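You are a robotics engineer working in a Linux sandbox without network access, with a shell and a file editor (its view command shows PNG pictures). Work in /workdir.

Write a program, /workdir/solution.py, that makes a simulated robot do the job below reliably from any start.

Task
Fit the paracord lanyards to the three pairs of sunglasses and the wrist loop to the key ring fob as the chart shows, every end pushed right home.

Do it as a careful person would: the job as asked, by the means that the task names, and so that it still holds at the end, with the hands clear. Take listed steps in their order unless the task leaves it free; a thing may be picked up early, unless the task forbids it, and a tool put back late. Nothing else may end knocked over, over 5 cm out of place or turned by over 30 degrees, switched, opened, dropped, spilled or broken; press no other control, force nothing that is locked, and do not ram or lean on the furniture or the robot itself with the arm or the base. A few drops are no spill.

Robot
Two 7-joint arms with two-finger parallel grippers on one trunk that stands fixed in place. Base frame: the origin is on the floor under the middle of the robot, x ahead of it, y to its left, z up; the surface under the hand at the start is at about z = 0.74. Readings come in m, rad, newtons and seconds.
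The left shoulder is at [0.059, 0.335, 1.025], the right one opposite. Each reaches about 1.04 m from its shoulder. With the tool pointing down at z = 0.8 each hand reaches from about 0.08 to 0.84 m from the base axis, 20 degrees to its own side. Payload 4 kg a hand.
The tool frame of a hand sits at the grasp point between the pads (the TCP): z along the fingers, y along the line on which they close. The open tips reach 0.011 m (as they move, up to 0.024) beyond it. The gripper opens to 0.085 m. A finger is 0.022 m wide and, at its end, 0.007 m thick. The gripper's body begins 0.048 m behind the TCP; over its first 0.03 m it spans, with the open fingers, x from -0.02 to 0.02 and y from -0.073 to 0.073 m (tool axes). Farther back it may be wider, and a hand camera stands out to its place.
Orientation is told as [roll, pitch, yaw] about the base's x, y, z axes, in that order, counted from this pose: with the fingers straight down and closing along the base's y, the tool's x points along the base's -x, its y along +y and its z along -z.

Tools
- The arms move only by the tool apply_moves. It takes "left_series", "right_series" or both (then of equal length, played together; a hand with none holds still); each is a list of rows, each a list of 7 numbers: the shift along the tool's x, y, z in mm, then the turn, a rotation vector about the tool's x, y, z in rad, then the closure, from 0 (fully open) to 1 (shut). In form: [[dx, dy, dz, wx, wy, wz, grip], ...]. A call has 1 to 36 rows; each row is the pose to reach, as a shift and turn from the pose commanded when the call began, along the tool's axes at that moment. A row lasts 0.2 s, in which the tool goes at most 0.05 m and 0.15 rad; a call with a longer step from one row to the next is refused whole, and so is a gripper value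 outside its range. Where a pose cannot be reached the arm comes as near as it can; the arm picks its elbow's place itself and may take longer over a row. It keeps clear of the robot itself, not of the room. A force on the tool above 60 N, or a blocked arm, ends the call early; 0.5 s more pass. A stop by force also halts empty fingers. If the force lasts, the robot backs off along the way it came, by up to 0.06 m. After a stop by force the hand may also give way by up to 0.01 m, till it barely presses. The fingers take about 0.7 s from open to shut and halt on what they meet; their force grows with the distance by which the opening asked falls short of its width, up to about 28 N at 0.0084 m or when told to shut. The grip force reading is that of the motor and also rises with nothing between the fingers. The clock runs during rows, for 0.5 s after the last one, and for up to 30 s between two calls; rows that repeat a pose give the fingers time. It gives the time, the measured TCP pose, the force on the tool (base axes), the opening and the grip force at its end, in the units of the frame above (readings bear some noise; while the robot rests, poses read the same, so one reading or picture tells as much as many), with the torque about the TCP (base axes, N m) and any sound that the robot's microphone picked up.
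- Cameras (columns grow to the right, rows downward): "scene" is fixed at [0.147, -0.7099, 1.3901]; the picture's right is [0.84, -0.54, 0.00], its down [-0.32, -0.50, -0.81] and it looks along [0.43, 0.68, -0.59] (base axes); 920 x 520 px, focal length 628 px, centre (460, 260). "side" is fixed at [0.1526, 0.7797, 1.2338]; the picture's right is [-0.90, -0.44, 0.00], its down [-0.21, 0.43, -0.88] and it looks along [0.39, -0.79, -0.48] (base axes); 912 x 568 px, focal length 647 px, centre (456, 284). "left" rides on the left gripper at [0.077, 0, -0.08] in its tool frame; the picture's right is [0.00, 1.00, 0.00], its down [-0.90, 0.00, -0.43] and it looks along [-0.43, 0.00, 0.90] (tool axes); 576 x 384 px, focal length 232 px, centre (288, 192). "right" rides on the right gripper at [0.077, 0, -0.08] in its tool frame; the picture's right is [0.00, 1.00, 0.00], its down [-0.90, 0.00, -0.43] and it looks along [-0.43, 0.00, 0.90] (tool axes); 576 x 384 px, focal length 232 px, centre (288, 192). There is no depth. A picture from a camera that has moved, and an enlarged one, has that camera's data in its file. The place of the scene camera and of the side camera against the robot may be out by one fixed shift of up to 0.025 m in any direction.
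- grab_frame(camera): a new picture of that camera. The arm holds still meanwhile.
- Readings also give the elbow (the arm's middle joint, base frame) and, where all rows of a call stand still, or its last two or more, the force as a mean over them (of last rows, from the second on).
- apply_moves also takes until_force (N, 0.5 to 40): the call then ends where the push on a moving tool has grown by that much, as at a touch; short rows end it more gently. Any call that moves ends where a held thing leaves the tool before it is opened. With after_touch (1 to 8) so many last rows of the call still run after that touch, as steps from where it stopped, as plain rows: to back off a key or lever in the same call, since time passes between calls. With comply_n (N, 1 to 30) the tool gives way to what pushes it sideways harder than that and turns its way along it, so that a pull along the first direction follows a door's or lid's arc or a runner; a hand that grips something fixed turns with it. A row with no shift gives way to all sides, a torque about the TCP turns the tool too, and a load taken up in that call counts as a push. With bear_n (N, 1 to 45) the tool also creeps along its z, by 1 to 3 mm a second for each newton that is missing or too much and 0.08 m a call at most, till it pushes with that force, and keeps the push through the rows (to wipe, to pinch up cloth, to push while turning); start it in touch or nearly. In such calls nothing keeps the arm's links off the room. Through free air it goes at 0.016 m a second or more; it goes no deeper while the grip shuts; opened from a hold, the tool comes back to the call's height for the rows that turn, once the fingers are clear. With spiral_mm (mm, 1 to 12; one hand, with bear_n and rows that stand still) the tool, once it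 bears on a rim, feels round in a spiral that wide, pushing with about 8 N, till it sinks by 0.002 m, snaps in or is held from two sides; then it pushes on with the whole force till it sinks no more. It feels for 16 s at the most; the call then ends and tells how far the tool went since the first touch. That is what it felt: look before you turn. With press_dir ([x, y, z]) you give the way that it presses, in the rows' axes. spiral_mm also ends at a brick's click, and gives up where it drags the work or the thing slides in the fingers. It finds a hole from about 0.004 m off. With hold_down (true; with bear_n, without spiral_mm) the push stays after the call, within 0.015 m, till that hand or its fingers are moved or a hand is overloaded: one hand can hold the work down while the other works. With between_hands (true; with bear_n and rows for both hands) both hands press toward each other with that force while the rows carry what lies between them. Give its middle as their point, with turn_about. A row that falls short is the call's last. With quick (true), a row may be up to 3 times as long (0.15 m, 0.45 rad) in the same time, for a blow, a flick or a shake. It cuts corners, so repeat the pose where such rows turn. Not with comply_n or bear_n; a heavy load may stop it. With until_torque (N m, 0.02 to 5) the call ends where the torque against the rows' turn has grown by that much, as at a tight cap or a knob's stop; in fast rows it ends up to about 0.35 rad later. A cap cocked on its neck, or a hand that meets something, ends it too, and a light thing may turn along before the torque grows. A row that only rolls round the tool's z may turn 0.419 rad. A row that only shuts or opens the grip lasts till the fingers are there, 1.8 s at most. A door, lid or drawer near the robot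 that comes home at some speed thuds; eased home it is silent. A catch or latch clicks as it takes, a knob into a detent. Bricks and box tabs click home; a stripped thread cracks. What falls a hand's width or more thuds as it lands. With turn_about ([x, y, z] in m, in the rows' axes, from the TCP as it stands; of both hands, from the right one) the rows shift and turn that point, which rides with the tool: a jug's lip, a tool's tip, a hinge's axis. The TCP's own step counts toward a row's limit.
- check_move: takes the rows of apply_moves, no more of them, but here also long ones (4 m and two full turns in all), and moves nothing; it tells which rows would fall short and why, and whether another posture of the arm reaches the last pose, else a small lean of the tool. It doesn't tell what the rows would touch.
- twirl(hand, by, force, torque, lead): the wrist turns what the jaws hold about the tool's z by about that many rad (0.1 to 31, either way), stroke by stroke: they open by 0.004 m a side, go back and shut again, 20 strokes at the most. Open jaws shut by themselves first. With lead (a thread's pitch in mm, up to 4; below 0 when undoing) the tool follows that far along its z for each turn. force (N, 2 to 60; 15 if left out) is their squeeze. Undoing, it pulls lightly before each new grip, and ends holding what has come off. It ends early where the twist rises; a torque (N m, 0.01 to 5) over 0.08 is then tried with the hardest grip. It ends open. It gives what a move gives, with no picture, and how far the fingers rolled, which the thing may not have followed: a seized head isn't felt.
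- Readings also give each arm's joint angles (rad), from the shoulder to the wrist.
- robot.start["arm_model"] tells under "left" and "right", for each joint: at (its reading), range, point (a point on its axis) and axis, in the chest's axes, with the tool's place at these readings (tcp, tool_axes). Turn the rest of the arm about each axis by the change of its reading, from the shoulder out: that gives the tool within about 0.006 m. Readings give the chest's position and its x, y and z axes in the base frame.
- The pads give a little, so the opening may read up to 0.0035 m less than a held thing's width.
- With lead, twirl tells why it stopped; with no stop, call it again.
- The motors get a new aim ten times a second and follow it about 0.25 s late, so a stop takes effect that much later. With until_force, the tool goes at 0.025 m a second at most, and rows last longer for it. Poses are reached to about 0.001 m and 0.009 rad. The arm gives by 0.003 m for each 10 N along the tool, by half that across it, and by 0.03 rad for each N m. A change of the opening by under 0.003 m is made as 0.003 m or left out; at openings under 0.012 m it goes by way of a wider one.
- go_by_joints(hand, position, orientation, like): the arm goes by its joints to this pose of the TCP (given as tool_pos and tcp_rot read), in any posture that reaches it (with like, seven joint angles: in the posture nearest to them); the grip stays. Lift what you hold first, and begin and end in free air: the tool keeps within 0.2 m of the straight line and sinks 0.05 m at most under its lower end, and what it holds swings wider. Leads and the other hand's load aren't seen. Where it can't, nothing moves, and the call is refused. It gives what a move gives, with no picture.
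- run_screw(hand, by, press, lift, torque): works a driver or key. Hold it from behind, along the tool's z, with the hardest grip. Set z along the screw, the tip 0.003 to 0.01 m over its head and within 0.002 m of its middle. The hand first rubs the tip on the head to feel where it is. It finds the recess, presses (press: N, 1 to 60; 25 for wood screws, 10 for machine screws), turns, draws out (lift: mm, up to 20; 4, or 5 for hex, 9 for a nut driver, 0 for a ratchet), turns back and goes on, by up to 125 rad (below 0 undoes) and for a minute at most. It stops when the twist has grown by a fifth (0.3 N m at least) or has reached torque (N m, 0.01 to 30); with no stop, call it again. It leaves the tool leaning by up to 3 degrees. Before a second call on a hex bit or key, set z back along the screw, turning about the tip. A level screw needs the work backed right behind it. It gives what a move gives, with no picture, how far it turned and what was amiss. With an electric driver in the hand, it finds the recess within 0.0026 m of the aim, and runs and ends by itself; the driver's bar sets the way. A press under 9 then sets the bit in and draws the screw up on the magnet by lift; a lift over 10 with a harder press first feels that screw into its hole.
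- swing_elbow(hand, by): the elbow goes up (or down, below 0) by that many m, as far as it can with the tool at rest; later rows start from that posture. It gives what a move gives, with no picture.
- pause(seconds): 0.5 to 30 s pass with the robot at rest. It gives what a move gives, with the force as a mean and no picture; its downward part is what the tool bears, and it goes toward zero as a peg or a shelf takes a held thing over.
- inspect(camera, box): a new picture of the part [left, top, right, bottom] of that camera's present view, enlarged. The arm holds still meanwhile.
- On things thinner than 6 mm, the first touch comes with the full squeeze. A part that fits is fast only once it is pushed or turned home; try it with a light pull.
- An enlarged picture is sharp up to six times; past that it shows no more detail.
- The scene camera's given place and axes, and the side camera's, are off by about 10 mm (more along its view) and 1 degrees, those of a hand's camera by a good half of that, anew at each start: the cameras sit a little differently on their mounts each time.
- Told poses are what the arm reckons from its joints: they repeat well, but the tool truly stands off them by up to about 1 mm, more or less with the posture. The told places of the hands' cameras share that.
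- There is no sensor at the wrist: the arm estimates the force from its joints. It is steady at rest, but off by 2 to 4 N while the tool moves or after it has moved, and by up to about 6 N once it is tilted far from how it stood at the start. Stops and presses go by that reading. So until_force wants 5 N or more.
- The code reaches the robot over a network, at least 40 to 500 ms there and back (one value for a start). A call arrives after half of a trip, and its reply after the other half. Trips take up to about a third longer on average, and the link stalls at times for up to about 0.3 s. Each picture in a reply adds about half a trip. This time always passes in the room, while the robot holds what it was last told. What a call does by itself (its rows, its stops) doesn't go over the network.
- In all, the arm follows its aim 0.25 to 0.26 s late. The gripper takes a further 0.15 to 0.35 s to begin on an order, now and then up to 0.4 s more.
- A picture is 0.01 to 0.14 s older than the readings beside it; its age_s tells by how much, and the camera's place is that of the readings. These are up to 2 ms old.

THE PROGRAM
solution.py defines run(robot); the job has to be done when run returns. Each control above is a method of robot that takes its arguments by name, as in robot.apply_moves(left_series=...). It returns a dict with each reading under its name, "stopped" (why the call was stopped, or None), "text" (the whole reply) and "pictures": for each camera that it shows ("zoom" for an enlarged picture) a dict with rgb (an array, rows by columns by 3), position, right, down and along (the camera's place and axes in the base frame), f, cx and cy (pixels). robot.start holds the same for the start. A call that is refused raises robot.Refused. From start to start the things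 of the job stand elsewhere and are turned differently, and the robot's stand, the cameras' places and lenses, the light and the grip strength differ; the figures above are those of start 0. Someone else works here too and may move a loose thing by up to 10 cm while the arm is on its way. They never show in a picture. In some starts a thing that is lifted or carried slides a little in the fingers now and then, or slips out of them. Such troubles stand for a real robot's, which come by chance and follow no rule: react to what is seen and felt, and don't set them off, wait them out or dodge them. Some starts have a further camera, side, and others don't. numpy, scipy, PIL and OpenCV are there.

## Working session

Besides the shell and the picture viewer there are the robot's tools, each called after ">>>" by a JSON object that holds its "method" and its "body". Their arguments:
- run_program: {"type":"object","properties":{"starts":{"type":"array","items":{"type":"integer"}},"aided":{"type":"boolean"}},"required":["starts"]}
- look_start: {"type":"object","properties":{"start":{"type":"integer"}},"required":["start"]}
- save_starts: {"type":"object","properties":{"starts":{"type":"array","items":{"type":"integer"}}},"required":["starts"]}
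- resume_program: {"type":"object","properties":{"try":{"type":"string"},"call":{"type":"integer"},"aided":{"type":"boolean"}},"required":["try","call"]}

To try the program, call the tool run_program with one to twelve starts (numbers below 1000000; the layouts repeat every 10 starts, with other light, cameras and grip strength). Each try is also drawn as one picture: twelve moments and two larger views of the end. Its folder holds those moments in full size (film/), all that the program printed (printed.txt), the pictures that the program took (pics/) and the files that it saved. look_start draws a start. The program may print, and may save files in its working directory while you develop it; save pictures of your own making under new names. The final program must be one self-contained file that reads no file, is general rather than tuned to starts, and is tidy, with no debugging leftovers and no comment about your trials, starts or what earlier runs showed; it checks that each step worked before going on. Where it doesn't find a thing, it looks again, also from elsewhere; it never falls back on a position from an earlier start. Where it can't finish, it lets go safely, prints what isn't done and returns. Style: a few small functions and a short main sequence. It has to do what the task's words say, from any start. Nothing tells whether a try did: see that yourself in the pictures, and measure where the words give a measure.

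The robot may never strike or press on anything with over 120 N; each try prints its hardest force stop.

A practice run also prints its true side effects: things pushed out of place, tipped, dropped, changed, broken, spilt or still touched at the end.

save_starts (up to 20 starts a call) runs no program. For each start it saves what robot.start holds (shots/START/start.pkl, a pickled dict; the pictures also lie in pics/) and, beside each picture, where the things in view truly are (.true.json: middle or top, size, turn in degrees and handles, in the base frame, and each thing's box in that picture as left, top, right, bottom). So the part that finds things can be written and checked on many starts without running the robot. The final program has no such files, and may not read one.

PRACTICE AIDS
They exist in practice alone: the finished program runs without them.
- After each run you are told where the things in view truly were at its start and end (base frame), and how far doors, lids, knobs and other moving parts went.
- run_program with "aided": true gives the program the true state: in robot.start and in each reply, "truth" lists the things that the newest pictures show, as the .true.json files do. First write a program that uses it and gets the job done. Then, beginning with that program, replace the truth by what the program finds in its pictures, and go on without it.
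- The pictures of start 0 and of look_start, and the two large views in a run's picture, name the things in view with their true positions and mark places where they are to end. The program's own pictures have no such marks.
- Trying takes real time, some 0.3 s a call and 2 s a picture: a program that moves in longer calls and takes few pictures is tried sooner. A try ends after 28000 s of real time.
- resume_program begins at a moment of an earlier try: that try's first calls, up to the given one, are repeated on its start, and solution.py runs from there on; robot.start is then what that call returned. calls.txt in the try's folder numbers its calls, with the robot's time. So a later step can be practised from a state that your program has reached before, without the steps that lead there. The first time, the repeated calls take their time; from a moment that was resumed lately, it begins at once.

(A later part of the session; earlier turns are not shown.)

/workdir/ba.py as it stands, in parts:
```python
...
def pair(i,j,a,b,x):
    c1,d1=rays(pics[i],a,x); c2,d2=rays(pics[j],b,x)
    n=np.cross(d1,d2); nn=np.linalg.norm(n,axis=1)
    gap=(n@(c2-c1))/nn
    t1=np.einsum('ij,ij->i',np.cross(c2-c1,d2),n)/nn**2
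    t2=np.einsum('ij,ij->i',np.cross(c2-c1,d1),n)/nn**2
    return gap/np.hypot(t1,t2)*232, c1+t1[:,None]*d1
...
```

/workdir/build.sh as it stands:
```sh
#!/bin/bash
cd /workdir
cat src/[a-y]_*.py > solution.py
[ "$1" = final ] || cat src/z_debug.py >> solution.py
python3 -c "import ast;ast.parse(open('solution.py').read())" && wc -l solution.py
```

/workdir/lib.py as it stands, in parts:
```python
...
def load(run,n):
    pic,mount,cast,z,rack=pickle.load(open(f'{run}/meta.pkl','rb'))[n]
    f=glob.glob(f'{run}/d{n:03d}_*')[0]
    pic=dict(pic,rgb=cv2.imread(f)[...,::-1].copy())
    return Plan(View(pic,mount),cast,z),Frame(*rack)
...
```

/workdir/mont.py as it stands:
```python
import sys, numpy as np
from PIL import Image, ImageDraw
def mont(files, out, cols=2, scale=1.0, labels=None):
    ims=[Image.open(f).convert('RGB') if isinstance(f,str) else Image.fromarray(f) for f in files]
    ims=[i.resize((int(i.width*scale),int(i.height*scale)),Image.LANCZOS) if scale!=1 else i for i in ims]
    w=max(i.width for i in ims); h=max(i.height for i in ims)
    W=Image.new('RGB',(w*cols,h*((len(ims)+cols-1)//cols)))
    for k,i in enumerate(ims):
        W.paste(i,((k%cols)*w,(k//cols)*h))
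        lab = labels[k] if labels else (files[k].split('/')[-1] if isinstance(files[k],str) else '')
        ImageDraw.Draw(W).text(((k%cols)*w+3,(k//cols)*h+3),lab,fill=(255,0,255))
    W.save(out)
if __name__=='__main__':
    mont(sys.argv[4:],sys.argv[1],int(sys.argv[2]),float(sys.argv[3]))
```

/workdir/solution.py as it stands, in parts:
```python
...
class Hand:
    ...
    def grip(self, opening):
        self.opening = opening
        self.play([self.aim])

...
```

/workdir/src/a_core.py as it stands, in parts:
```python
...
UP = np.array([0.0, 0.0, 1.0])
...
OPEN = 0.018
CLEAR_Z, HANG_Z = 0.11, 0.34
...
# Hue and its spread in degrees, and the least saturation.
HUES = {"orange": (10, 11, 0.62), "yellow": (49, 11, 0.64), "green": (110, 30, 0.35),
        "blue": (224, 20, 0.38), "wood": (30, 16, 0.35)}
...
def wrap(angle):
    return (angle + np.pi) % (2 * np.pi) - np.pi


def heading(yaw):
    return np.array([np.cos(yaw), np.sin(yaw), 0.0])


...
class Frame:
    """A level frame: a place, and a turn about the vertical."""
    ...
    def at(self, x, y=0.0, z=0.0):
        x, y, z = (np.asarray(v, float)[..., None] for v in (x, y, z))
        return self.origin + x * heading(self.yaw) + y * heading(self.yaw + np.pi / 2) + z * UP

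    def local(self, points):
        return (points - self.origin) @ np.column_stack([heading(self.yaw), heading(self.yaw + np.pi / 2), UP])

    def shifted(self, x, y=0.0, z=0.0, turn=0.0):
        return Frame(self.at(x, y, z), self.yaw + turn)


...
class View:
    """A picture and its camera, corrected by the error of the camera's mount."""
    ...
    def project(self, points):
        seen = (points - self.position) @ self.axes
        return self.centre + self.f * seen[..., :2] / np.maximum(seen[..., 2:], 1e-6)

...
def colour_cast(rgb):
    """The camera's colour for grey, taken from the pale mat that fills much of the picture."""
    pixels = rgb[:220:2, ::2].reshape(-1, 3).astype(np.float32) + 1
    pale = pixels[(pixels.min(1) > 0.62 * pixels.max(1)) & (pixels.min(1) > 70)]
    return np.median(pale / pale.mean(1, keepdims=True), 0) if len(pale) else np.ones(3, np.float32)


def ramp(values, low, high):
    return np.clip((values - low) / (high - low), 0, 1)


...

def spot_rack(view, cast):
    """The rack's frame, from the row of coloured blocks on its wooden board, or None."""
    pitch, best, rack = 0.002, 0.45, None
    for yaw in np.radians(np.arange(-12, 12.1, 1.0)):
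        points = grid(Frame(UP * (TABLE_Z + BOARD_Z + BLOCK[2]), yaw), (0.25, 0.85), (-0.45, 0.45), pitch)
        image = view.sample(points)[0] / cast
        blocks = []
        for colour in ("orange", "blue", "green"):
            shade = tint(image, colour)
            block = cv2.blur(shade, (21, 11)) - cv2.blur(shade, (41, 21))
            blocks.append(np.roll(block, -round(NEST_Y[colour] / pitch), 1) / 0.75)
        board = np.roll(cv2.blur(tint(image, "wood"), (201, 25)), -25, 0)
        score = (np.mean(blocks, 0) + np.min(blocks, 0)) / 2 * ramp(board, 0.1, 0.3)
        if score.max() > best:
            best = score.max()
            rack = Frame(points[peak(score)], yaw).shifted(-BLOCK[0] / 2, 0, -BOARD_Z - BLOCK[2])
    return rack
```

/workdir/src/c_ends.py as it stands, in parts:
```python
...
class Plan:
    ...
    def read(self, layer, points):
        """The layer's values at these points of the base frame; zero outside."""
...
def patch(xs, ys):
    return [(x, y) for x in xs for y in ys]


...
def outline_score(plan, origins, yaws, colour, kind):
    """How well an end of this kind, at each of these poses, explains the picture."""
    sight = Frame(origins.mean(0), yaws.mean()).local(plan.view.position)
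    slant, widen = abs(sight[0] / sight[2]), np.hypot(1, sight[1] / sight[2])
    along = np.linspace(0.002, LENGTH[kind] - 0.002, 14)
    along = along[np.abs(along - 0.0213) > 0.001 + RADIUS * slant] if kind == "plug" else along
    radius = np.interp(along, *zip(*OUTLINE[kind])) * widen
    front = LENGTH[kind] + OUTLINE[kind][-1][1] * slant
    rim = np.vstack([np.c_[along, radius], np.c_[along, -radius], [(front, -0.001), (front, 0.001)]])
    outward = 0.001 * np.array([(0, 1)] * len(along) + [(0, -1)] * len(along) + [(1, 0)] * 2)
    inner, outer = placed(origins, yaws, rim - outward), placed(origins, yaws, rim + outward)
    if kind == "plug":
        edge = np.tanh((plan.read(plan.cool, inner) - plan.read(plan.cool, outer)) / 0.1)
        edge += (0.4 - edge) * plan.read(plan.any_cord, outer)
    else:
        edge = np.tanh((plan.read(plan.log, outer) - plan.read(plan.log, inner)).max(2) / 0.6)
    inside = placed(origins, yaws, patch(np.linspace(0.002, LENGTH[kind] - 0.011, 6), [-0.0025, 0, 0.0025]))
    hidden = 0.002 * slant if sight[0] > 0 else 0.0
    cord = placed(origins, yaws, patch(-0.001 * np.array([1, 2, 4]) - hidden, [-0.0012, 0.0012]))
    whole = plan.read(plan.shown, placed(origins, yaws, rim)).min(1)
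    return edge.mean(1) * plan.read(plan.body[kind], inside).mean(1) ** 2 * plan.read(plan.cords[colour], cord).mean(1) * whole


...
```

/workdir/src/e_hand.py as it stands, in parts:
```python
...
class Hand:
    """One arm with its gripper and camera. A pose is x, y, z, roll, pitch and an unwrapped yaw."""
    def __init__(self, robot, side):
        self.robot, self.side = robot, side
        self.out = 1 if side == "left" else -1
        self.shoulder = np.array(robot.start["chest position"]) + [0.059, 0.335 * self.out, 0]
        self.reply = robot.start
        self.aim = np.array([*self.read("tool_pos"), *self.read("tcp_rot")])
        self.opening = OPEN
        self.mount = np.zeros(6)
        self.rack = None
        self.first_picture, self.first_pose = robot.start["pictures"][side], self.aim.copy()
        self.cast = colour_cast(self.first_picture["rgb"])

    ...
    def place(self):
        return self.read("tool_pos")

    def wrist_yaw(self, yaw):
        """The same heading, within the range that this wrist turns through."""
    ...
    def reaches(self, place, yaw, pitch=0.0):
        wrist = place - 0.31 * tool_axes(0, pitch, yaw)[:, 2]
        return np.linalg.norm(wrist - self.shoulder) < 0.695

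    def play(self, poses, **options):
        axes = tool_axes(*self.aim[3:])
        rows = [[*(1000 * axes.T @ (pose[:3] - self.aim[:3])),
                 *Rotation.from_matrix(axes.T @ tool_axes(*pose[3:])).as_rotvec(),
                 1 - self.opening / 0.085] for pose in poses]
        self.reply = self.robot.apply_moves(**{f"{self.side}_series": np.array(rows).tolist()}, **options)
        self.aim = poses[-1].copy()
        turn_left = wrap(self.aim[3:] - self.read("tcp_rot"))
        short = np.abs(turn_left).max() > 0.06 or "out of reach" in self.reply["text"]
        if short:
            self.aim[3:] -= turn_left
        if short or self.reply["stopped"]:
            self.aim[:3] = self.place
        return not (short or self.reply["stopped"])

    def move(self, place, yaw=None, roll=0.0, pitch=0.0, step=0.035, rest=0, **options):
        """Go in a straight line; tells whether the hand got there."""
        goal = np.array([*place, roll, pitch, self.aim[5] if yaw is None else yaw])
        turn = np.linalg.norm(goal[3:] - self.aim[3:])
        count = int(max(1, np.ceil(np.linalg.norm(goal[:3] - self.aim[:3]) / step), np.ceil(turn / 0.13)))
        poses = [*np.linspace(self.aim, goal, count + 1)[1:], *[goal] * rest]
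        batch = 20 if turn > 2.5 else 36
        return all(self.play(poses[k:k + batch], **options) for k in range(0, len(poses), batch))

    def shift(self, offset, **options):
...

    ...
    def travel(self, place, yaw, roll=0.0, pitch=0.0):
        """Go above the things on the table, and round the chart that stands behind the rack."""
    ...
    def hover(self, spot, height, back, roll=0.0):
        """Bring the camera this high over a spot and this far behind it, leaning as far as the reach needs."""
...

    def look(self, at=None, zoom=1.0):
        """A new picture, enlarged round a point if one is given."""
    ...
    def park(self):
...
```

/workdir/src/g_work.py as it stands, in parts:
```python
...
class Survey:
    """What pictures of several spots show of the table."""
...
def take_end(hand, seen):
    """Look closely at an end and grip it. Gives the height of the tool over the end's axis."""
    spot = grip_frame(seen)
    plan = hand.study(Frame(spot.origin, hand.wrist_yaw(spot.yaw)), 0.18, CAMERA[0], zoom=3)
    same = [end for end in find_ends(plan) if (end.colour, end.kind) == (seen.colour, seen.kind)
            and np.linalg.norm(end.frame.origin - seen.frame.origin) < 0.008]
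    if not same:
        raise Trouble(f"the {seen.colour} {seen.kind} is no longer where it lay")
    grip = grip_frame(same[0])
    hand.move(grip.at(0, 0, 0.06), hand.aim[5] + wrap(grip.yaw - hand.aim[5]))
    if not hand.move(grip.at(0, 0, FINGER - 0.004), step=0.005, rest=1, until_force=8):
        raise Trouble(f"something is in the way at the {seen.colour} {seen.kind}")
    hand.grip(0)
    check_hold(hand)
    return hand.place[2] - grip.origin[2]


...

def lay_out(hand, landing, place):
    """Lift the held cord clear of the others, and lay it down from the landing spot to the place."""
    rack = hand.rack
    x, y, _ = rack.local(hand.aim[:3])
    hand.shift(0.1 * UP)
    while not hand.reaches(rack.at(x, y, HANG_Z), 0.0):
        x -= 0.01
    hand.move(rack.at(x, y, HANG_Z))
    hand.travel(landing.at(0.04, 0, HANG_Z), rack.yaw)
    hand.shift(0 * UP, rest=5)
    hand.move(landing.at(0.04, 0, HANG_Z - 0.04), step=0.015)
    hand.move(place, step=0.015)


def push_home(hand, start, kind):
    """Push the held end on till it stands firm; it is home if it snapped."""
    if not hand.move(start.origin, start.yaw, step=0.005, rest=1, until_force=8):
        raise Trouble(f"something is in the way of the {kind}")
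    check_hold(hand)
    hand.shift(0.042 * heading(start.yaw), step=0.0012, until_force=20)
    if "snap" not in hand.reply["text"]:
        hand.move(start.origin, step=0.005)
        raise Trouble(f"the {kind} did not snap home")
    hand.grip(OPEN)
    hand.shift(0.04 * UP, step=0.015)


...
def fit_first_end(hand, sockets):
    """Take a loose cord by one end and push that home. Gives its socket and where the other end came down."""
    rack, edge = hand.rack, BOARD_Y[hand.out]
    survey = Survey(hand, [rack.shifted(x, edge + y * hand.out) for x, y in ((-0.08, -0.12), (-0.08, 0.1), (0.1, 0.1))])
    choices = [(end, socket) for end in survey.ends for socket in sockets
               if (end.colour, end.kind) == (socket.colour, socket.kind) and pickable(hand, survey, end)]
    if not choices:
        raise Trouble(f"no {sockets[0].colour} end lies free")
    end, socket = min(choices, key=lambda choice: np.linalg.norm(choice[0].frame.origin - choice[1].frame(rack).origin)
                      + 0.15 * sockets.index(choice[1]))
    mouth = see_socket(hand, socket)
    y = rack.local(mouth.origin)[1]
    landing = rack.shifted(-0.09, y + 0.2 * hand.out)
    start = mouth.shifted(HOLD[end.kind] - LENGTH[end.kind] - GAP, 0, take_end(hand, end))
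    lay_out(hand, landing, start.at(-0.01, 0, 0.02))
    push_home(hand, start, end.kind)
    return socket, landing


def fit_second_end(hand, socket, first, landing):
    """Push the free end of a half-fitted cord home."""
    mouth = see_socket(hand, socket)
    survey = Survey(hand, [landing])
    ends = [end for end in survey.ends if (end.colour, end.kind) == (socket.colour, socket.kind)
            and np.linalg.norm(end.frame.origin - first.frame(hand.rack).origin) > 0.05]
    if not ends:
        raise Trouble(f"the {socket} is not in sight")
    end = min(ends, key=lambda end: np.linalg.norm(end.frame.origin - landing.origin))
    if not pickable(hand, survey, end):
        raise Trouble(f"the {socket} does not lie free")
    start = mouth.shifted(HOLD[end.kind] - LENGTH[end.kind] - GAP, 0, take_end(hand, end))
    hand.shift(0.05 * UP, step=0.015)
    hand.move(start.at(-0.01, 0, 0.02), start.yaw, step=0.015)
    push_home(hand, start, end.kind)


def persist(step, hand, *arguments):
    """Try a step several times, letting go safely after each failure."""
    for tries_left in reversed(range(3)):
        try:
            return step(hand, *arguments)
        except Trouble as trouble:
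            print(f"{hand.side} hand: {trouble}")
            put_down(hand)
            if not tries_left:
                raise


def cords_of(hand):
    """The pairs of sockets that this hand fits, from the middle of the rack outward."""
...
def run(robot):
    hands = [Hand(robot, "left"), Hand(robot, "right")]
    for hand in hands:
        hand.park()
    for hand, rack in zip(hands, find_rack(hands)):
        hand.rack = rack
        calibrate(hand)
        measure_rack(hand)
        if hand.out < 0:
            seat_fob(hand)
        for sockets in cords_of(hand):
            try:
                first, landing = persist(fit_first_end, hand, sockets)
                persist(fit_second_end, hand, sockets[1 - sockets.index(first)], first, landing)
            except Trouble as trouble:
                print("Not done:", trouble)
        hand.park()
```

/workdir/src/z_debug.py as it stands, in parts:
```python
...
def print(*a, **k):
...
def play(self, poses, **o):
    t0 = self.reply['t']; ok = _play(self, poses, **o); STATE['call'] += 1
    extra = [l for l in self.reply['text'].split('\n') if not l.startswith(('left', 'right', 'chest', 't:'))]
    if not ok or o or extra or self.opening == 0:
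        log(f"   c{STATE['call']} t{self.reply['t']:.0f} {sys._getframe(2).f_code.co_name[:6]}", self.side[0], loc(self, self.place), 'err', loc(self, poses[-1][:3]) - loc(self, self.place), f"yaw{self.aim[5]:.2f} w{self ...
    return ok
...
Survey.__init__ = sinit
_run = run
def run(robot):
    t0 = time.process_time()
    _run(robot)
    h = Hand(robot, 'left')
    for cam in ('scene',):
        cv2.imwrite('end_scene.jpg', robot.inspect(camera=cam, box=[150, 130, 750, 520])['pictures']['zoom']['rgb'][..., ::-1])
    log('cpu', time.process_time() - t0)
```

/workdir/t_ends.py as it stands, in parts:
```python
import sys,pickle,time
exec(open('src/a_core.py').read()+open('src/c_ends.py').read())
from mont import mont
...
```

View /workdir/v/m.png

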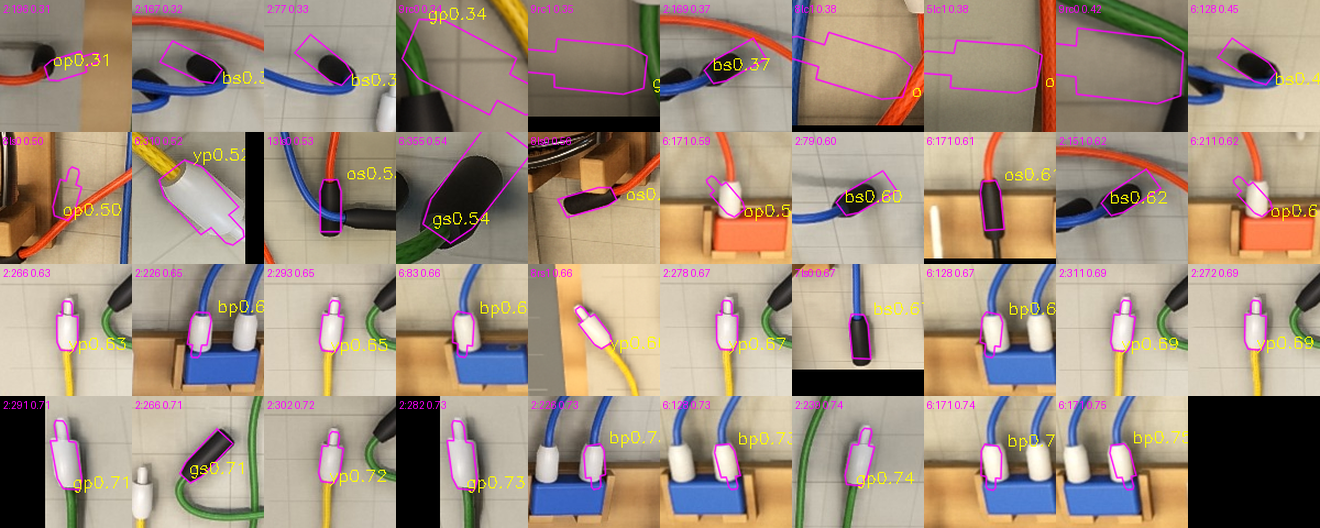

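```bash
cd /workdir && python3 - <<'E'
s=open('src/c_ends.py').read()
s=s.replace('''    return edge.mean(1) * plan.read(plan.body[kind], inside).mean(1) ** 2 * plan.read(plan.cords[colour], cord).mean(1) * whole''',
'''    filled = ramp(plan.read(plan.body[kind], inside).mean(1), 0.3, 0.9)
    return edge.mean(1) * filled * ramp(plan.read(plan.cords[colour], cord).mean(1), 0.1, 0.75) * whole''')
s=s.replace("[(front, -0.001), (front, 0.001)]]","patch([front], [-0.001, -0.0003, 0.0003, 0.001])]").replace("[(1, 0)] * 2","[(1, 0)] * 4")
open('src/c_ends.py','w').write(s)
s=open('src/a_core.py').read()
s=s.replace('"yellow": (49, 11, 0.64)','"yellow": (49, 11, 0.58)')
open('src/a_core.py','w').write(s)
s=open('src/e_hand.py').read()
old=s[s.index("        self.aim = poses[-1].copy()"):s.index("    def move(")]
s=s.replace(old,'''        turn_left = wrap(poses[-1][3:] - self.read("tcp_rot"))
        self.aim = np.array([*self.read("tool_pos"), *(poses[-1][3:] - turn_left)])
        return not (self.reply["stopped"] or np.abs(turn_left).max() > 0.06 or "out of reach" in self.reply["text"])

''')
s=s.replace('''        return self.read("tool_pos")

    def wrist''','''        return self.pose[:3]

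    def wrist''')
s=s.replace("self.aim[:3]","self.place").replace("self.aim","self.pose")
open('src/e_hand.py','w').write(s)
for f in ('src/g_work.py','src/z_debug.py'):
    s=open(f).read().replace("hand.aim[:3]","hand.place").replace(".aim",".pose"); open(f,'w').write(s)
s=open('src/g_work.py').read()
old=s[s.index("def lay_out"):s.index("def push_home")]
s=s.replace(old,'''def landing_spot(hand, survey, y):
    """A free spot in front of the rack, outward of this y, for a cord's trailing end; it points outward."""
    def cost(offset):
        spot = hand.rack.shifted(offset[0], y + offset[1] * hand.out, turn=hand.out * np.pi / 2)
        crowding = sum(survey.crowding(spot.shifted(x)) for x in (-0.025, 0, 0.025))
        return crowding + abs(offset[0] + 0.07) + 0.5 * abs(offset[1] - 0.17), spot

    offsets = patch(np.arange(-0.12, -0.045, 0.01), np.arange(0.10, 0.225, 0.01))
    return min(map(cost, offsets), key=lambda pair: pair[0])[1]


def lay_out(hand, landing):
    """Lift the held cord clear of the others, and sweep it down so that its other end falls flat on the spot."""
    rack = hand.rack
    x, y, _ = rack.local(hand.place)
    hand.shift(0.1 * UP)
    while not hand.reaches(rack.at(x, y, HANG_Z), 0.0):
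        x -= 0.01
    hand.move(rack.at(x, y, HANG_Z))
    over = Frame(landing.origin + 0.018 * heading(rack.yaw), landing.yaw)
    hand.travel(over.at(0.03, 0, HANG_Z), rack.yaw)
    hand.shift(0 * UP, rest=5)
    for along, height in ((0.03, 0.31), (-0.09, 0.28), (-0.17, 0.23), (-0.19, 0.17)):
        hand.move(over.at(along, 0, height), step=0.02)


''')
s=s.replace('''    y = rack.local(mouth.origin)[1]
    landing = rack.shifted(-0.09, y + 0.2 * hand.out)
''','''    landing = landing_spot(hand, survey, rack.local(mouth.origin)[1])
''').replace('''    lay_out(hand, landing, start.at(-0.01, 0, 0.02))
''','''    lay_out(hand, landing)
    hand.move(start.at(-0.01, 0, 0.02), step=0.02)
''').replace("survey = Survey(hand, [landing])","survey = Survey(hand, [Frame(landing.origin, hand.rack.yaw)])")
s=s.replace('''        for sockets in cords_of(hand):
            try:
                first, landing = persist(fit_first_end, hand, sockets)
                persist(fit_second_end, hand, sockets[1 - sockets.index(first)], first, landing)
            except Trouble as trouble:
                print("Not done:", trouble)
''','''        for sockets in cords_of(hand):
            try:
                first, landing = persist(fit_first_end, hand, sockets)
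                persist(fit_second_end, hand, sockets[1 - sockets.index(first)], first, landing)
            except Trouble as trouble:
                print("Not done:", trouble)
                break
''').replace("reversed(range(3))","reversed(range(2))")
open('src/g_work.py','w').write(s)
s=open('src/z_debug.py').read()
s=s.replace("if not ok or o or extra or self.opening == 0:","extra = [e.replace('the force on the tool changed by as much as was asked', 'FORCE').split('; the commanded')[0] for e in extra]\n    if not ok or o or extra or np.linalg.norm(poses[-1][:3] - self.place) > 0.002:")
s=s.replace('''    h = Hand(robot, 'left')
    for cam in ('scene',):
        cv2.imwrite('end_scene.jpg', robot.inspect(camera=cam, box=[150, 130, 750, 520])['pictures']['zoom']['rgb'][..., ::-1])
''','''    ims = []
    for h in HANDS:
        if not h.rack: continue
        h.hover(h.rack.shifted(0.0, 0.14 if h.out > 0 else -0.2), 0.33, 0.05)
        ims.append(h.look(h.rack.at(0.0, 0.14 if h.out > 0 else -0.2), 1.6).rgb[..., ::-1]); h.park()
    cv2.imwrite('end.jpg', np.hstack(ims[::-1]))
''').replace("_run = run","""HANDS = []
_hinit = Hand.__init__
def hinit(self, *a): _hinit(self, *a); HANDS.append(self)
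Hand.__init__ = hinit
_run = run""")
open('src/z_debug.py','w').write(s)
E
./build.sh; python3 t_ends3.py 0.3 0.75 old
```

```text
860 solution.py
[  7   2   5   7   1   2   3   5   2   3   1   1   4   6 120] 30
[ 0.2 -0.1] [0.8 0.6]
```

>>> {"method": "run_program", "body": {"starts": [0,1,2,3,4]}}

```text
start 0: the program ran to its end; ended at 241 s after 142 calls; force stops 0; side effects: none; picture: runs/012_start0/film.png
truly, at the start (base frame, m): orange lanyard cord middle [0.497, 0.394, 0.743]; orange cord sleeve middle [0.648, 0.386, 0.746], turned -92.0 degrees; orange cord plug middle [0.348, 0.399, 0.746], turned -93.0 degrees; orange lanyard cord middle [0.618, 0.25, 0.744]; orange cord plug middle [0.478, 0.285, 0.746], turned -125.0 degrees; orange cord sleeve middle [0.763, 0.213, 0.746], turned -104.0 degrees; blue lanyard cord middle [0.449, 0.262, 0.747]; blue cord sleeve middle [0.554, 0.27, 0.746], turned -76.0 degrees; blue cord plug middle [0.43, 0.199, 0.746], turned 36.0 degrees; blue lanyard cord middle [0.521, 0.285, 0.743]; blue cord plug middle [0.424, 0.255, 0.746], turned -55.0 degrees; blue cord sleeve middle [0.625, 0.292, 0.746], turned -86.0 degrees; green lanyard cord middle [0.492, -0.301, 0.743]; green cord sleeve middle [0.642, -0.304, 0.746], turned -92.0 degrees; green cord plug middle [0.343, -0.296, 0.746], turned -92.0 degrees; green lanyard cord middle [0.594, -0.369, 0.743]
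truly, at the end (base frame, m): orange lanyard cord middle [0.497, 0.394, 0.743]; orange cord sleeve middle [0.648, 0.386, 0.746], turned -92.0 degrees; orange cord plug middle [0.348, 0.399, 0.746], turned -93.0 degrees; orange lanyard cord middle [0.624, 0.267, 0.743]; orange cord plug middle [0.489, 0.299, 0.746], turned -64.0 degrees; orange cord sleeve middle [0.763, 0.213, 0.746], turned -104.0 degrees; blue lanyard cord middle [0.448, 0.289, 0.743]; blue cord sleeve middle [0.526, 0.255, 0.746], turned -147.0 degrees; blue cord plug middle [0.43, 0.199, 0.746], turned 36.0 degrees; blue lanyard cord middle [0.406, -0.019, 0.752]; blue cord plug middle [0.471, 0.001, 0.76], turned 78.0 degrees; blue cord sleeve middle [0.47, -0.048, 0.779], turned -86.0 degrees; green lanyard cord middle [0.492, -0.301, 0.743]; green cord sleeve middle [0.642, -0.304, 0.746], turned -92.0 degrees; green cord plug middle [0.343, -0.296, 0.746], turned -92.0 degrees; green lanyard cord middle [0.594, -0.369, 0.743]
left hand: no blue end lies free
left hand: no blue end lies free
Not done: no blue end lies free
right hand: no green end lies free
right hand: no green end lies free
Not done: no green end lies free

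start 1: the program ran to its end; ended at 227 s after 144 calls; force stops 0; side effects: none; picture: runs/012_start1/film.png
truly, at the start (base frame, m): orange lanyard cord middle [0.555, 0.288, 0.743]; orange cord sleeve middle [0.705, 0.282, 0.746], turned -91.0 degrees; orange cord plug middle [0.405, 0.29, 0.746], turned -91.0 degrees; orange lanyard cord middle [0.659, 0.164, 0.744]; orange cord plug middle [0.52, 0.182, 0.746], turned -103.0 degrees; orange cord sleeve middle [0.795, 0.132, 0.746], turned -96.0 degrees; blue lanyard cord middle [0.554, 0.239, 0.743]; blue cord sleeve middle [0.704, 0.25, 0.746], turned -86.0 degrees; blue cord plug middle [0.406, 0.231, 0.746], turned -86.0 degrees; blue lanyard cord middle [0.641, 0.154, 0.743]; blue cord plug middle [0.493, 0.147, 0.746], turned -88.0 degrees; blue cord sleeve middle [0.791, 0.16, 0.746], turned -87.0 degrees; green lanyard cord middle [0.701, -0.418, 0.746]; green cord sleeve middle [0.798, -0.379, 0.746], turned -91.0 degrees; green cord plug middle [0.707, -0.406, 0.747], turned 25.0 degrees; green lanyard cord middle [0.551, -0.407, 0.743]
truly, at the end (base frame, m): orange lanyard cord middle [0.555, 0.288, 0.743]; orange cord sleeve middle [0.705, 0.282, 0.746], turned -91.0 degrees; orange cord plug middle [0.405, 0.29, 0.746], turned -91.0 degrees; orange lanyard cord middle [0.659, 0.164, 0.744]; orange cord plug middle [0.52, 0.182, 0.746], turned -103.0 degrees; orange cord sleeve middle [0.795, 0.132, 0.746], turned -96.0 degrees; blue lanyard cord middle [0.447, -0.128, 0.752]; blue cord sleeve middle [0.52, -0.148, 0.779], turned -86.0 degrees; blue cord plug middle [0.521, -0.099, 0.76], turned -90.0 degrees; blue lanyard cord middle [0.641, 0.154, 0.743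]; blue cord plug middle [0.493, 0.147, 0.746], turned -88.0 degrees; blue cord sleeve middle [0.791, 0.16, 0.746], turned -87.0 degrees; green lanyard cord middle [0.701, -0.418, 0.746]; green cord sleeve middle [0.798, -0.379, 0.746], turned -91.0 degrees; green cord plug middle [0.707, -0.406, 0.747], turned 25.0 degrees; green lanyard cord middle [0.551, -0.407, 0.743]
left hand: no blue end lies free
left hand: no blue end lies free
Not done: no blue end lies free
right hand: no green end lies free
right hand: no green end lies free
Not done: no green end lies free

start 2: the program ran to its end; ended at 599 s after 309 calls; force stops 0; side effects: none; picture: runs/012_start2/film.png
truly, at the start (base frame, m): orange lanyard cord middle [0.556, 0.392, 0.743]; orange cord sleeve middle [0.707, 0.383, 0.746], turned -92.0 degrees; orange cord plug middle [0.407, 0.395, 0.746], turned -92.0 degrees; orange lanyard cord middle [0.633, 0.244, 0.743]; orange cord plug middle [0.484, 0.246, 0.746], turned -91.0 degrees; orange cord sleeve middle [0.784, 0.241, 0.746], turned -91.0 degrees; blue lanyard cord middle [0.555, 0.335, 0.743]; blue cord sleeve middle [0.704, 0.313, 0.746], turned -99.0 degrees; blue cord plug middle [0.408, 0.359, 0.746], turned -99.0 degrees; blue lanyard cord middle [0.623, 0.275, 0.743]; blue cord plug middle [0.474, 0.274, 0.746], turned -90.0 degrees; blue cord sleeve middle [0.773, 0.275, 0.746], turned -90.0 degrees; green lanyard cord middle [0.599, -0.287, 0.743]; green cord sleeve middle [0.75, -0.294, 0.746], turned -93.0 degrees; green cord plug middle [0.45, -0.279, 0.746], turned -93.0 degrees; green lanyard cord middle [0.541, -0.315, 0.743]
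truly, at the end (base frame, m): orange lanyard cord middle [0.445, 0.197, 0.752]; orange cord sleeve middle [0.516, 0.217, 0.78], turned 35.0 degrees; orange cord plug middle [0.521, 0.173, 0.76], turned 92.0 degrees; orange lanyard cord middle [0.453, 0.133, 0.751]; orange cord plug middle [0.521, 0.148, 0.76], turned 92.0 degrees; orange cord sleeve middle [0.514, 0.105, 0.78], turned 92.0 degrees; blue lanyard cord middle [0.444, 0.049, 0.752]; blue cord sleeve middle [0.516, 0.069, 0.78], turned -51.0 degrees; blue cord plug middle [0.521, 0.025, 0.76], turned 91.0 degrees; blue lanyard cord middle [0.454, -0.014, 0.751]; blue cord plug middle [0.521, 0.0, 0.76], turned 93.0 degrees; blue cord sleeve middle [0.515, -0.043, 0.78], turned 90.0 degrees; green lanyard cord middle [0.454, -0.094, 0.752]; green cord sleeve middle [0.52, -0.073, 0.779], turned -130.0 degrees; green cord plug middle [0.521, -0.123, 0.76], turned 90.0 degrees; green lanyard cord middle [0.541, -0.315, 0.743]
right hand: no green end lies free
right hand: no green end lies free
Not done: no green end lies free

start 3: the program crashed; ended at 212 s after 133 calls; force stops 0; side effects: joiner blue tipped; picture: runs/012_start3/film.png
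truly, at the start (base frame, m): orange lanyard cord middle [0.601, 0.336, 0.743]; orange cord sleeve middle [0.749, 0.344, 0.746], turned -95.0 degrees; orange cord plug middle [0.452, 0.329, 0.746], turned -86.0 degrees; orange lanyard cord middle [0.502, 0.382, 0.743]; orange cord plug middle [0.353, 0.385, 0.746], turned -91.0 degrees; orange cord sleeve middle [0.652, 0.379, 0.746], turned -90.0 degrees; blue lanyard cord middle [0.536, 0.358, 0.744]; blue cord sleeve middle [0.658, 0.403, 0.749], turned 4.0 degrees; blue cord plug middle [0.389, 0.349, 0.746], turned -78.0 degrees; blue lanyard cord middle [0.538, 0.292, 0.743]; blue cord plug middle [0.389, 0.292, 0.746], turned -90.0 degrees; blue cord sleeve middle [0.688, 0.29, 0.746], turned -90.0 degrees; green lanyard cord middle [0.515, -0.248, 0.743]; green cord sleeve middle [0.665, -0.257, 0.746], turned -94.0 degrees; green cord plug middle [0.366, -0.237, 0.746], turned -94.0 degrees; green lanyard cord middle [0.641, -0.291, 0.743]
truly, at the end (base frame, m): orange lanyard cord middle [0.601, 0.336, 0.743]; orange cord sleeve middle [0.749, 0.344, 0.746], turned -95.0 degrees; orange cord plug middle [0.452, 0.329, 0.746], turned -86.0 degrees; orange lanyard cord middle [0.502, 0.382, 0.743]; orange cord plug middle [0.353, 0.385, 0.746], turned -91.0 degrees; orange cord sleeve middle [0.652, 0.379, 0.746], turned -90.0 degrees; blue lanyard cord middle [0.536, 0.358, 0.744]; blue cord sleeve middle [0.658, 0.403, 0.749], turned 4.0 degrees; blue cord plug middle [0.389, 0.349, 0.746], turned -78.0 degrees; blue lanyard cord middle [0.413, 0.101, 0.765]; blue cord plug middle [0.401, 0.212, 0.772], turned 170.0 degrees; blue cord sleeve middle [0.47, 0.002, 0.779], turned 94.0 degrees; green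 lanyard cord middle [0.515, -0.248, 0.743]; green cord sleeve middle [0.665, -0.257, 0.746], turned -94.0 degrees; green cord plug middle [0.366, -0.237, 0.746], turned -94.0 degrees; green lanyard cord middle [0.641, -0.291, 0.743]
left hand: the plug did not snap home
left hand: the blue block is not in sight
left hand: the blue block is not in sight
Not done: the blue block is not in sight
Traceback (most recent call last):
  File "solution.py", line 853, in run
    _run(robot)
    ~~~~^^^^^^^
  File "solution.py", line 776, in run
    measure_rack(hand)
    ~~~~~~~~~~~~^^^^^^
  File "solution.py", line 834, in g
    r = f(hand, *a, **k)
  File "solution.py", line 518, in measure_rack
    blue, other = see_block(hand, "blue").origin, see_block(hand, colour).origin
                  ~~~~~~~~~^^^^^^^^^^^^^^
  File "solution.py", line 834, in g
    r = f(hand, *a, **k)
  File "solution.py", line 505, in see_block
    raise Trouble(f"the {colour} block is not in sight")
<run_path>.Trouble: the blue block is not in sight

start 4: the program crashed; ended at 46 s after 26 calls; force stops 0; side effects: none; picture: runs/012_start4/film.png
truly, at the start (base frame, m): orange lanyard cord middle [0.493, 0.44, 0.744]; orange cord sleeve middle [0.606, 0.458, 0.746], turned 156.0 degrees; orange cord plug middle [0.403, 0.444, 0.746], turned 163.0 degrees; orange lanyard cord middle [0.439, 0.433, 0.744]; orange cord plug middle [0.393, 0.414, 0.746], turned 3.0 degrees; orange cord sleeve middle [0.454, 0.326, 0.746], turned -145.0 degrees; blue lanyard cord middle [0.593, 0.395, 0.743]; blue cord sleeve middle [0.722, 0.448, 0.746], turned -74.0 degrees; blue cord plug middle [0.458, 0.352, 0.746], turned -65.0 degrees; blue lanyard cord middle [0.527, 0.294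, 0.743]; blue cord plug middle [0.378, 0.292, 0.746], turned -90.0 degrees; blue cord sleeve middle [0.678, 0.293, 0.746], turned -90.0 degrees; green lanyard cord middle [0.45, -0.228, 0.743]; green cord sleeve middle [0.598, -0.257, 0.746], turned -101.0 degrees; green cord plug middle [0.304, -0.199, 0.746], turned -101.0 degrees; green lanyard cord middle [0.523, -0.299, 0.743]
truly, at the end (base frame, m): orange lanyard cord middle [0.493, 0.44, 0.744]; orange cord sleeve middle [0.606, 0.458, 0.746], turned 156.0 degrees; orange cord plug middle [0.403, 0.444, 0.746], turned 163.0 degrees; orange lanyard cord middle [0.439, 0.433, 0.744]; orange cord plug middle [0.393, 0.414, 0.746], turned 3.0 degrees; orange cord sleeve middle [0.454, 0.326, 0.746], turned -145.0 degrees; blue lanyard cord middle [0.593, 0.395, 0.743]; blue cord sleeve middle [0.722, 0.448, 0.746], turned -74.0 degrees; blue cord plug middle [0.458, 0.352, 0.746], turned -65.0 degrees; blue lanyard cord middle [0.527, 0.294, 0.743]; blue cord plug middle [0.378, 0.292, 0.746], turned -90.0 degrees; blue cord sleeve middle [0.678, 0.293, 0.746], turned -90.0 degrees; green lanyard cord middle [0.45, -0.228, 0.743]; green cord sleeve middle [0.598, -0.257, 0.746], turned -101.0 degrees; green cord plug middle [0.304, -0.199, 0.746], turned -101.0 degrees; green lanyard cord middle [0.523, -0.299, 0.743]
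Traceback (most recent call last):
  File "solution.py", line 853, in run
    _run(robot)
    ~~~~^^^^^^^
  File "solution.py", line 773, in run
    for hand, rack in zip(hands, find_rack(hands)):
                                 ~~~~~~~~~^^^^^^^
  File "solution.py", line 483, in find_rack
    raise Trouble("the rack is not in sight")
<run_path>.Trouble: the rack is not in sight
```

```bash
cd /workdir/runs && sed -n '/> fit_first_end/,$p' 012_start3/log.txt | cut -c1-190 | head -42; grep -h -B1 "no .* end lies free" 012_start[012]/log.txt | grep survey | uniq | cut -c1-330; cd 012_start3; ls d0[4-9]*.jpg | tr '\n' ' '
```

```text
c30 > fit_first_end ((right blue sleeve, right blue plug))
survey [32, 34, 36] op[-109  321]179/1.00c0.00 op[ -9 268]-174/1.00c0.00 bp[-73 288]-168/1.00c0.00 bp[-72 228]-178/1.00c0.01 bs[182 325]87/0.94c0.09X os[159 317]-1/0.75c0.42X
c36 > see_socket (right blue plug)
c36 > see_block (blue)
   c38 t63 move l [ 39.7  -0.2 116.8] err [-1.7  0.2  1.2] yaw-0.00 w18.1 F [-0.5  0.1  0.4] 
c39 < see_block F[-0.1 -0.6 28. ]0
c39 < see_socket F[  0.  -13.1  20. ]0
c39 > take_end (bp[-72 228]-178/1.00)
   c44 t73 move l [-76.8 229.   26.1] err [-0.4 -0.6 -0.4] yaw3.14 w18.1 F [-0.5 -0.9  1.8] 
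c45 < take_end 20.2
c45 > lay_out (F[-70.  156.9   0. ]90)
c55 > push_home (F[-31.5 -13.2  40.2]0, plug)
   c56 t96 move l [-31.6 -13.7  40. ] err [0.1 0.4 0.2] yaw-0.00 w11.8 F [-1.4  0.7 -0.1] 
   c57 t101 move l [-18.1 -13.1  39.1] err [28.5 -0.3  0.9] yaw-0.00 w11.8 F [-1.3 -0.9  1.3] NOT OK q=[ 0.5  0.8 -0.1  1.7  0.1  0.7  2.4] stopped in row 23 (left hand): FORCE
!! left hand: the plug did not snap home
c58 > put_down ()
   c61 t106 move l [-64.2 -13.6  28. ] err [-0.8  0.4 -2.3] yaw0.00 w11.8 F [0.  0.9 6.2] 
   c63 t109 move l [-64.5 -14.   65.9] err [0.1 0.3 2.2] yaw0.00 w18.1 F [-0.4 -0.8  1.1] 
c63 > fit_first_end ((right blue sleeve, right blue plug))
survey [66, 68, 70] bp[-73 289]-167/1.00c0.00 op[-108  320]179/1.00c0.00 op[ -8 267]-174/1.00c0.00 bs[-72 144]89/0.98c0.00 bp[-68 -16]1/0.94c0.04X bs[182 325]86/0.93c0.08X os[159 317]-2/0.74
c70 > see_socket (right blue sleeve)
c73 < see_socket F[ -7.9 -56.2  40. ]0
c73 > take_end (bs[-72 144]89/0.98)
   c77 t129 move l [-71.8 157.5  25.7] err [ 0.1 -0.1  0. ] yaw1.54 w18.1 F [-0.8 -0.1  1.7] 
c78 < take_end 19.7
c78 > lay_out (F[-110.   123.8    0. ]90)
c87 > push_home (F[-33.9 -56.2  59.7]0, sleeve)
   c88 t148 move l [-34.3 -55.7  59.8] err [ 0.4 -0.5 -0.1] yaw-0.00 w11.8 F [-0.4 -1.   0.3] 
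   c89 t156 move l [ -7.7 -60.1  59. ] err [15.4  4.4  0.8] yaw-0.01 w11.8 F [-3.  -0.9  0.1] NOT OK q=[ 0.4  0.8 -0.4  1.5  0.4  0.9  2.2] heard: snap stopped in row 36 (left hand): FORCE
c91 < fit_first_end (right blue sleeve, F[-110.   123.8    0. ]90)
c91 > fit_second_end (right blue plug, right blue sleeve, F[-110.   123.8    0. ]90)
c91 > see_socket (right blue plug)
c91 > see_block (blue)
!! left hand: the blue block is not in sight
c98 > put_down ()
c100 > fit_second_end (right blue plug, right blue sleeve, F[-110.   123.8    0. ]90)
c100 > see_socket (right blue plug)
c100 > see_block (blue)
!! left hand: the blue block is not in sight
c106 > put_down ()
!! Not done: the blue block is not in sight
c109 > calibrate ()
survey [78, 80, 82] op[-112  386]179/1.00c0.00 bp[-55 198]-53/1.00c0.00X op[ 28 293]-154/1.00c0.19X os[155 373]-2/0.97c0.00 bs[ 43 255]-58/0.90c0.10X bp[-16 -17]5/0.85c0.08X bs[ -7 -83]2/0.84c0.03X
survey [87, 89, 91] op[-112  386]-180/1.00c0.00 bp[-55 198]-53/1.00c0.00X op[ 28 293]-155/1.00c0.19X os[156 373]-2/0.97c0.00 bs[ 43 255]-58/0.90c0.07X bp[-16 -18]5/0.85c0.06X bs[ -7 -83]3/0.82c0.02X
survey [120, 122, 124] yp[ -54 -397]143/1.00c0.00 gp[-117 -310]178/1.00c0.02X gp[  38 -427]121/0.99c0.38X gs[ 150 -317]-1/0.97c0.00X yp[  75 -413]89/0.96c0.36X bs[ -8 -49]5/0.81c0.04X yp[  59 -426]102/0.65c0.68X
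survey [129, 131, 133] yp[ -54 -398]144/1.00c0.00 gp[-117 -311]177/1.00c0.02X gp[  38 -427]121/0.99c0.31X gs[ 150 -317]-1/0.97c0.00X yp[  75 -413]89/0.92c0.18X bs[ -8 -49]5/0.81c0.06X
survey [78, 80, 82] op[-106  377]-180/1.00c0.00 op[  8 265]168/1.00c0.00 bp[-18 234]-177/1.00c0.00X os[161 370]-1/0.94c0.00 bs[ -8 -84]3/0.82c0.01X bp[-12 -19]-2/0.71c0.05X
survey [87, 89, 91] op[-106  376]180/1.00c0.00 op[  8 265]168/1.00c0.00 bp[-18 234]-177/1.00c0.00X os[162 370]-1/0.94c0.00 bs[ -8 -85]4/0.83c0.02X bp[-12 -19]7/0.70c0.03X
survey [121, 123, 125] gp[-105 -294]169/1.00c0.04X yp[   0 -419]-168/1.00c0.00 gp[ 188 -333]110/1.00c0.03X gs[ 157 -347]-10/0.90c0.01X bp[-16  -5]-1/0.85c0.02X bs[ -6 -49]5/0.83c0.00X
survey [130, 132, 134] gp[-105 -293]170/1.00c0.04X yp[   0 -418]-168/1.00c0.00 gp[ 189 -333]111/1.00c0.03X gs[ 158 -347]-10/0.90c0.01X bs[ -8 -49]4/0.83c0.00X bp[-12  -2]-6/0.76c0.06X
survey [287, 289, 291] yp[ -23 -384]173/1.00c0.00 gp[-117 -311]172/1.00c0.02X gs[ 148 -345]-7/0.97c0.00X gp[ -15 -135]1/0.94c0.01X gs[ -8 -74]-4/0.81c0.06X bs[-13 -41]-0/0.81c0.09X os[ 34 -77]177/0.79c0.00X bp[-12  -7]8/0.78c0.46X
survey [296, 298, 300] yp[ -23 -385]174/1.00c0.00 gp[-118 -311]172/1.00c0.02X gs[ 148 -345]-7/0.97c0.00X gp[ -15 -135]1/0.95c0.00X gs[ -8 -75]-4/0.81c0.06X bs[-13 -42]-0/0.81c0.10X bp[-12  -8]8/0.79c0.47X os[ 35 -77]177/0.76c0.00X
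d042_take_end.jpg d066___init__.jpg d068___init__.jpg d070___init__.jpg d073_see_socket.jpg d075_take_end.jpg d094_see_block.jpg d096_see_block.jpg d098_see_block.jpg 
```

```bash
cd /workdir/runs && python3 ../mont.py ../v/m.png 3 0.85 012_start3/d039*.jpg 012_start3/d042*.jpg 012_start3/d066*.jpg 012_start3/d073*.jpg 012_start3/d094*.jpg 012_start3/d098*.jpg 012_start0/d080*.jpg 012_start0/d122*.jpg 012_start2/d289*.jpg; python3 - <<'E'
import cv2
a=cv2.imread('012_start2/end.jpg'); cv2.imwrite('../v/m2.png',a)
E
```

```text
(no output)
```

View /workdir/v/m.png

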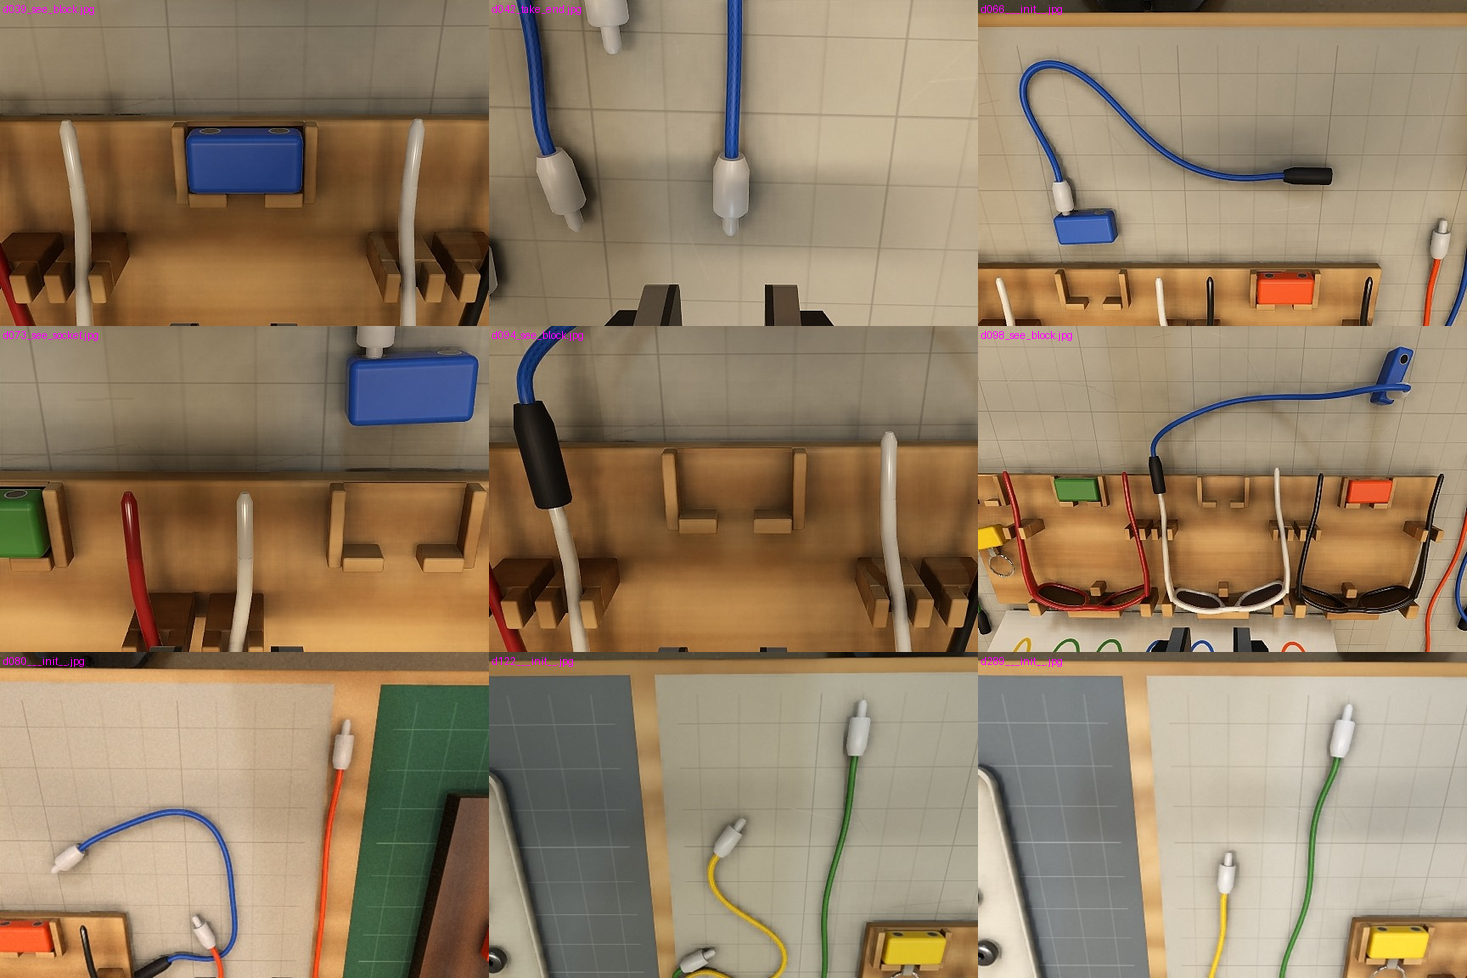

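View /workdir/v/m2.png

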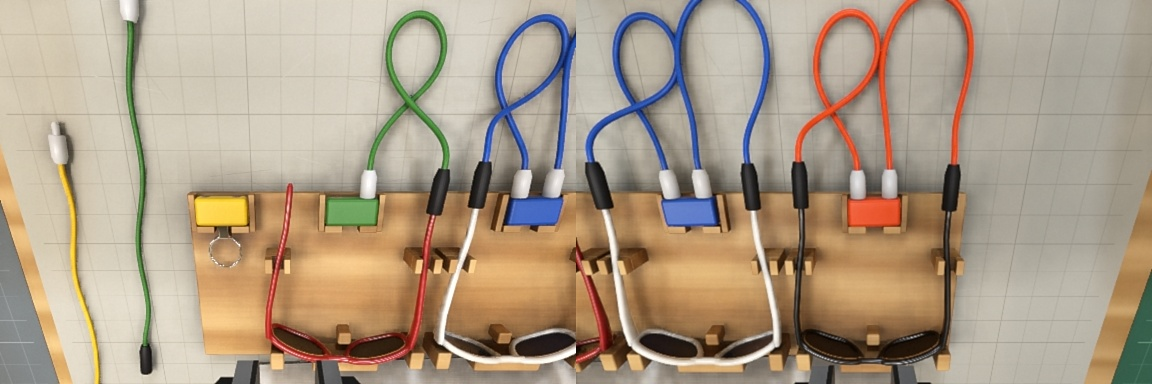

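```bash
cd /workdir && ls runs/012_start4/pics | head -30 | tr '\n' ' '; cat > t_rack2.py <<'E'
from lib import *
import re
src=open('src/a_core.py').read()
exec(src[src.index('def spot_rack'):].replace('0.002, 0.45, None','0.002, 0.0, None').replace('return rack','return rack,best'))
for r in sorted(glob.glob('runs/012*'))+sorted(glob.glob('runs/010*')):
    out=[]
    for side in('left','right'):
        fs=sorted(glob.glob(f'{r}/pics/*_{side}.png')); cast=colour_cast(cv2.imread(fs[0])[...,::-1])
        for f in fs[1:5 if 'start4' in r else 2]:
            j=json.load(open(f[:-4]+'.json')); j={k:np.array(v) for k,v in j.items()}; j['rgb']=cv2.imread(f)[...,::-1].copy()
            if 'f' not in j: print(j.keys()); break
            rk,b=spot_rack(View(j,np.zeros(6)),cast); out.append(f'{side[0]}{rk.origin[:2]*1000}{b:.2f}')
    print(r,*out)
E
python3 t_rack2.py; cat > x.py <<'E'
def run(robot):
    h=Hand(robot,'left'); h.opening=0
    for f in (16,20,24,28,32,36,40):
        h.shift(0.03*heading(0),step=0.001,until_force=f)
        print(f,h.place*1000,h.read('width'),'snap' in h.reply['text'])
        if 'snap' in h.reply['text']: break
    h.grip(OPEN); h.shift(0.15*UP); h.move(h.place,1.57)
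    p=robot.grab_frame(camera='scene')['pictures']['scene']
    u,v=View(p,np.zeros(6)).project(h.place+0.03*UP)
    cv2.imwrite('g1.png',robot.inspect(camera='scene',box=[int(u-90),int(v-60),int(u+90),int(v+60)])['pictures']['zoom']['rgb'][...,::-1])
    h.move(h.place,0.5)
    cv2.imwrite('g2.png',robot.inspect(camera='scene',box=[int(u-90),int(v-60),int(u+90),int(v+60)])['pictures']['zoom']['rgb'][...,::-1])
    print(p['position'],h.place,p['f'],p['along'],p['right'])
E
./build.sh; cat x.py >> solution.py
```

```text
000_left.json 000_left.png 000_right.json 000_right.png 000_scene.json 000_scene.png 000_side.json 000_side.png 005_left.json 005_left.png 009_right.json 009_right.png 013_left.json 013_left.png 017_right.json 017_right.png 021_left.json 021_left.png 024_right.json 024_right.png 028_left.json 028_left.png 032_right.json 032_right.png runs/012_start0 l[483.  16.]0.68 r[469.  12.]0.58
runs/012_start1 l[525. -86.]0.68 r[527. -94.]0.81
runs/012_start2 l[525.  10.]0.67 r[527.  10.]0.70
runs/012_start3 l[487.  56.]0.74 r[485.  56.]0.47
runs/012_start4 l[425.  68.]0.31 l[421.9  67.4]0.30 l[425.  68.]0.32 l[421.8  71.4]0.29 r[427.  62.]0.40 r[427.  60.]0.40 r[427.  60.]0.29 r[425.  58.]0.47
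runs/010_start2 l[525.  10.]0.67 r[527.  10.]0.70
runs/010_start6 l[581.  60.]0.34 r[567.  62.]0.57
860 solution.py
```

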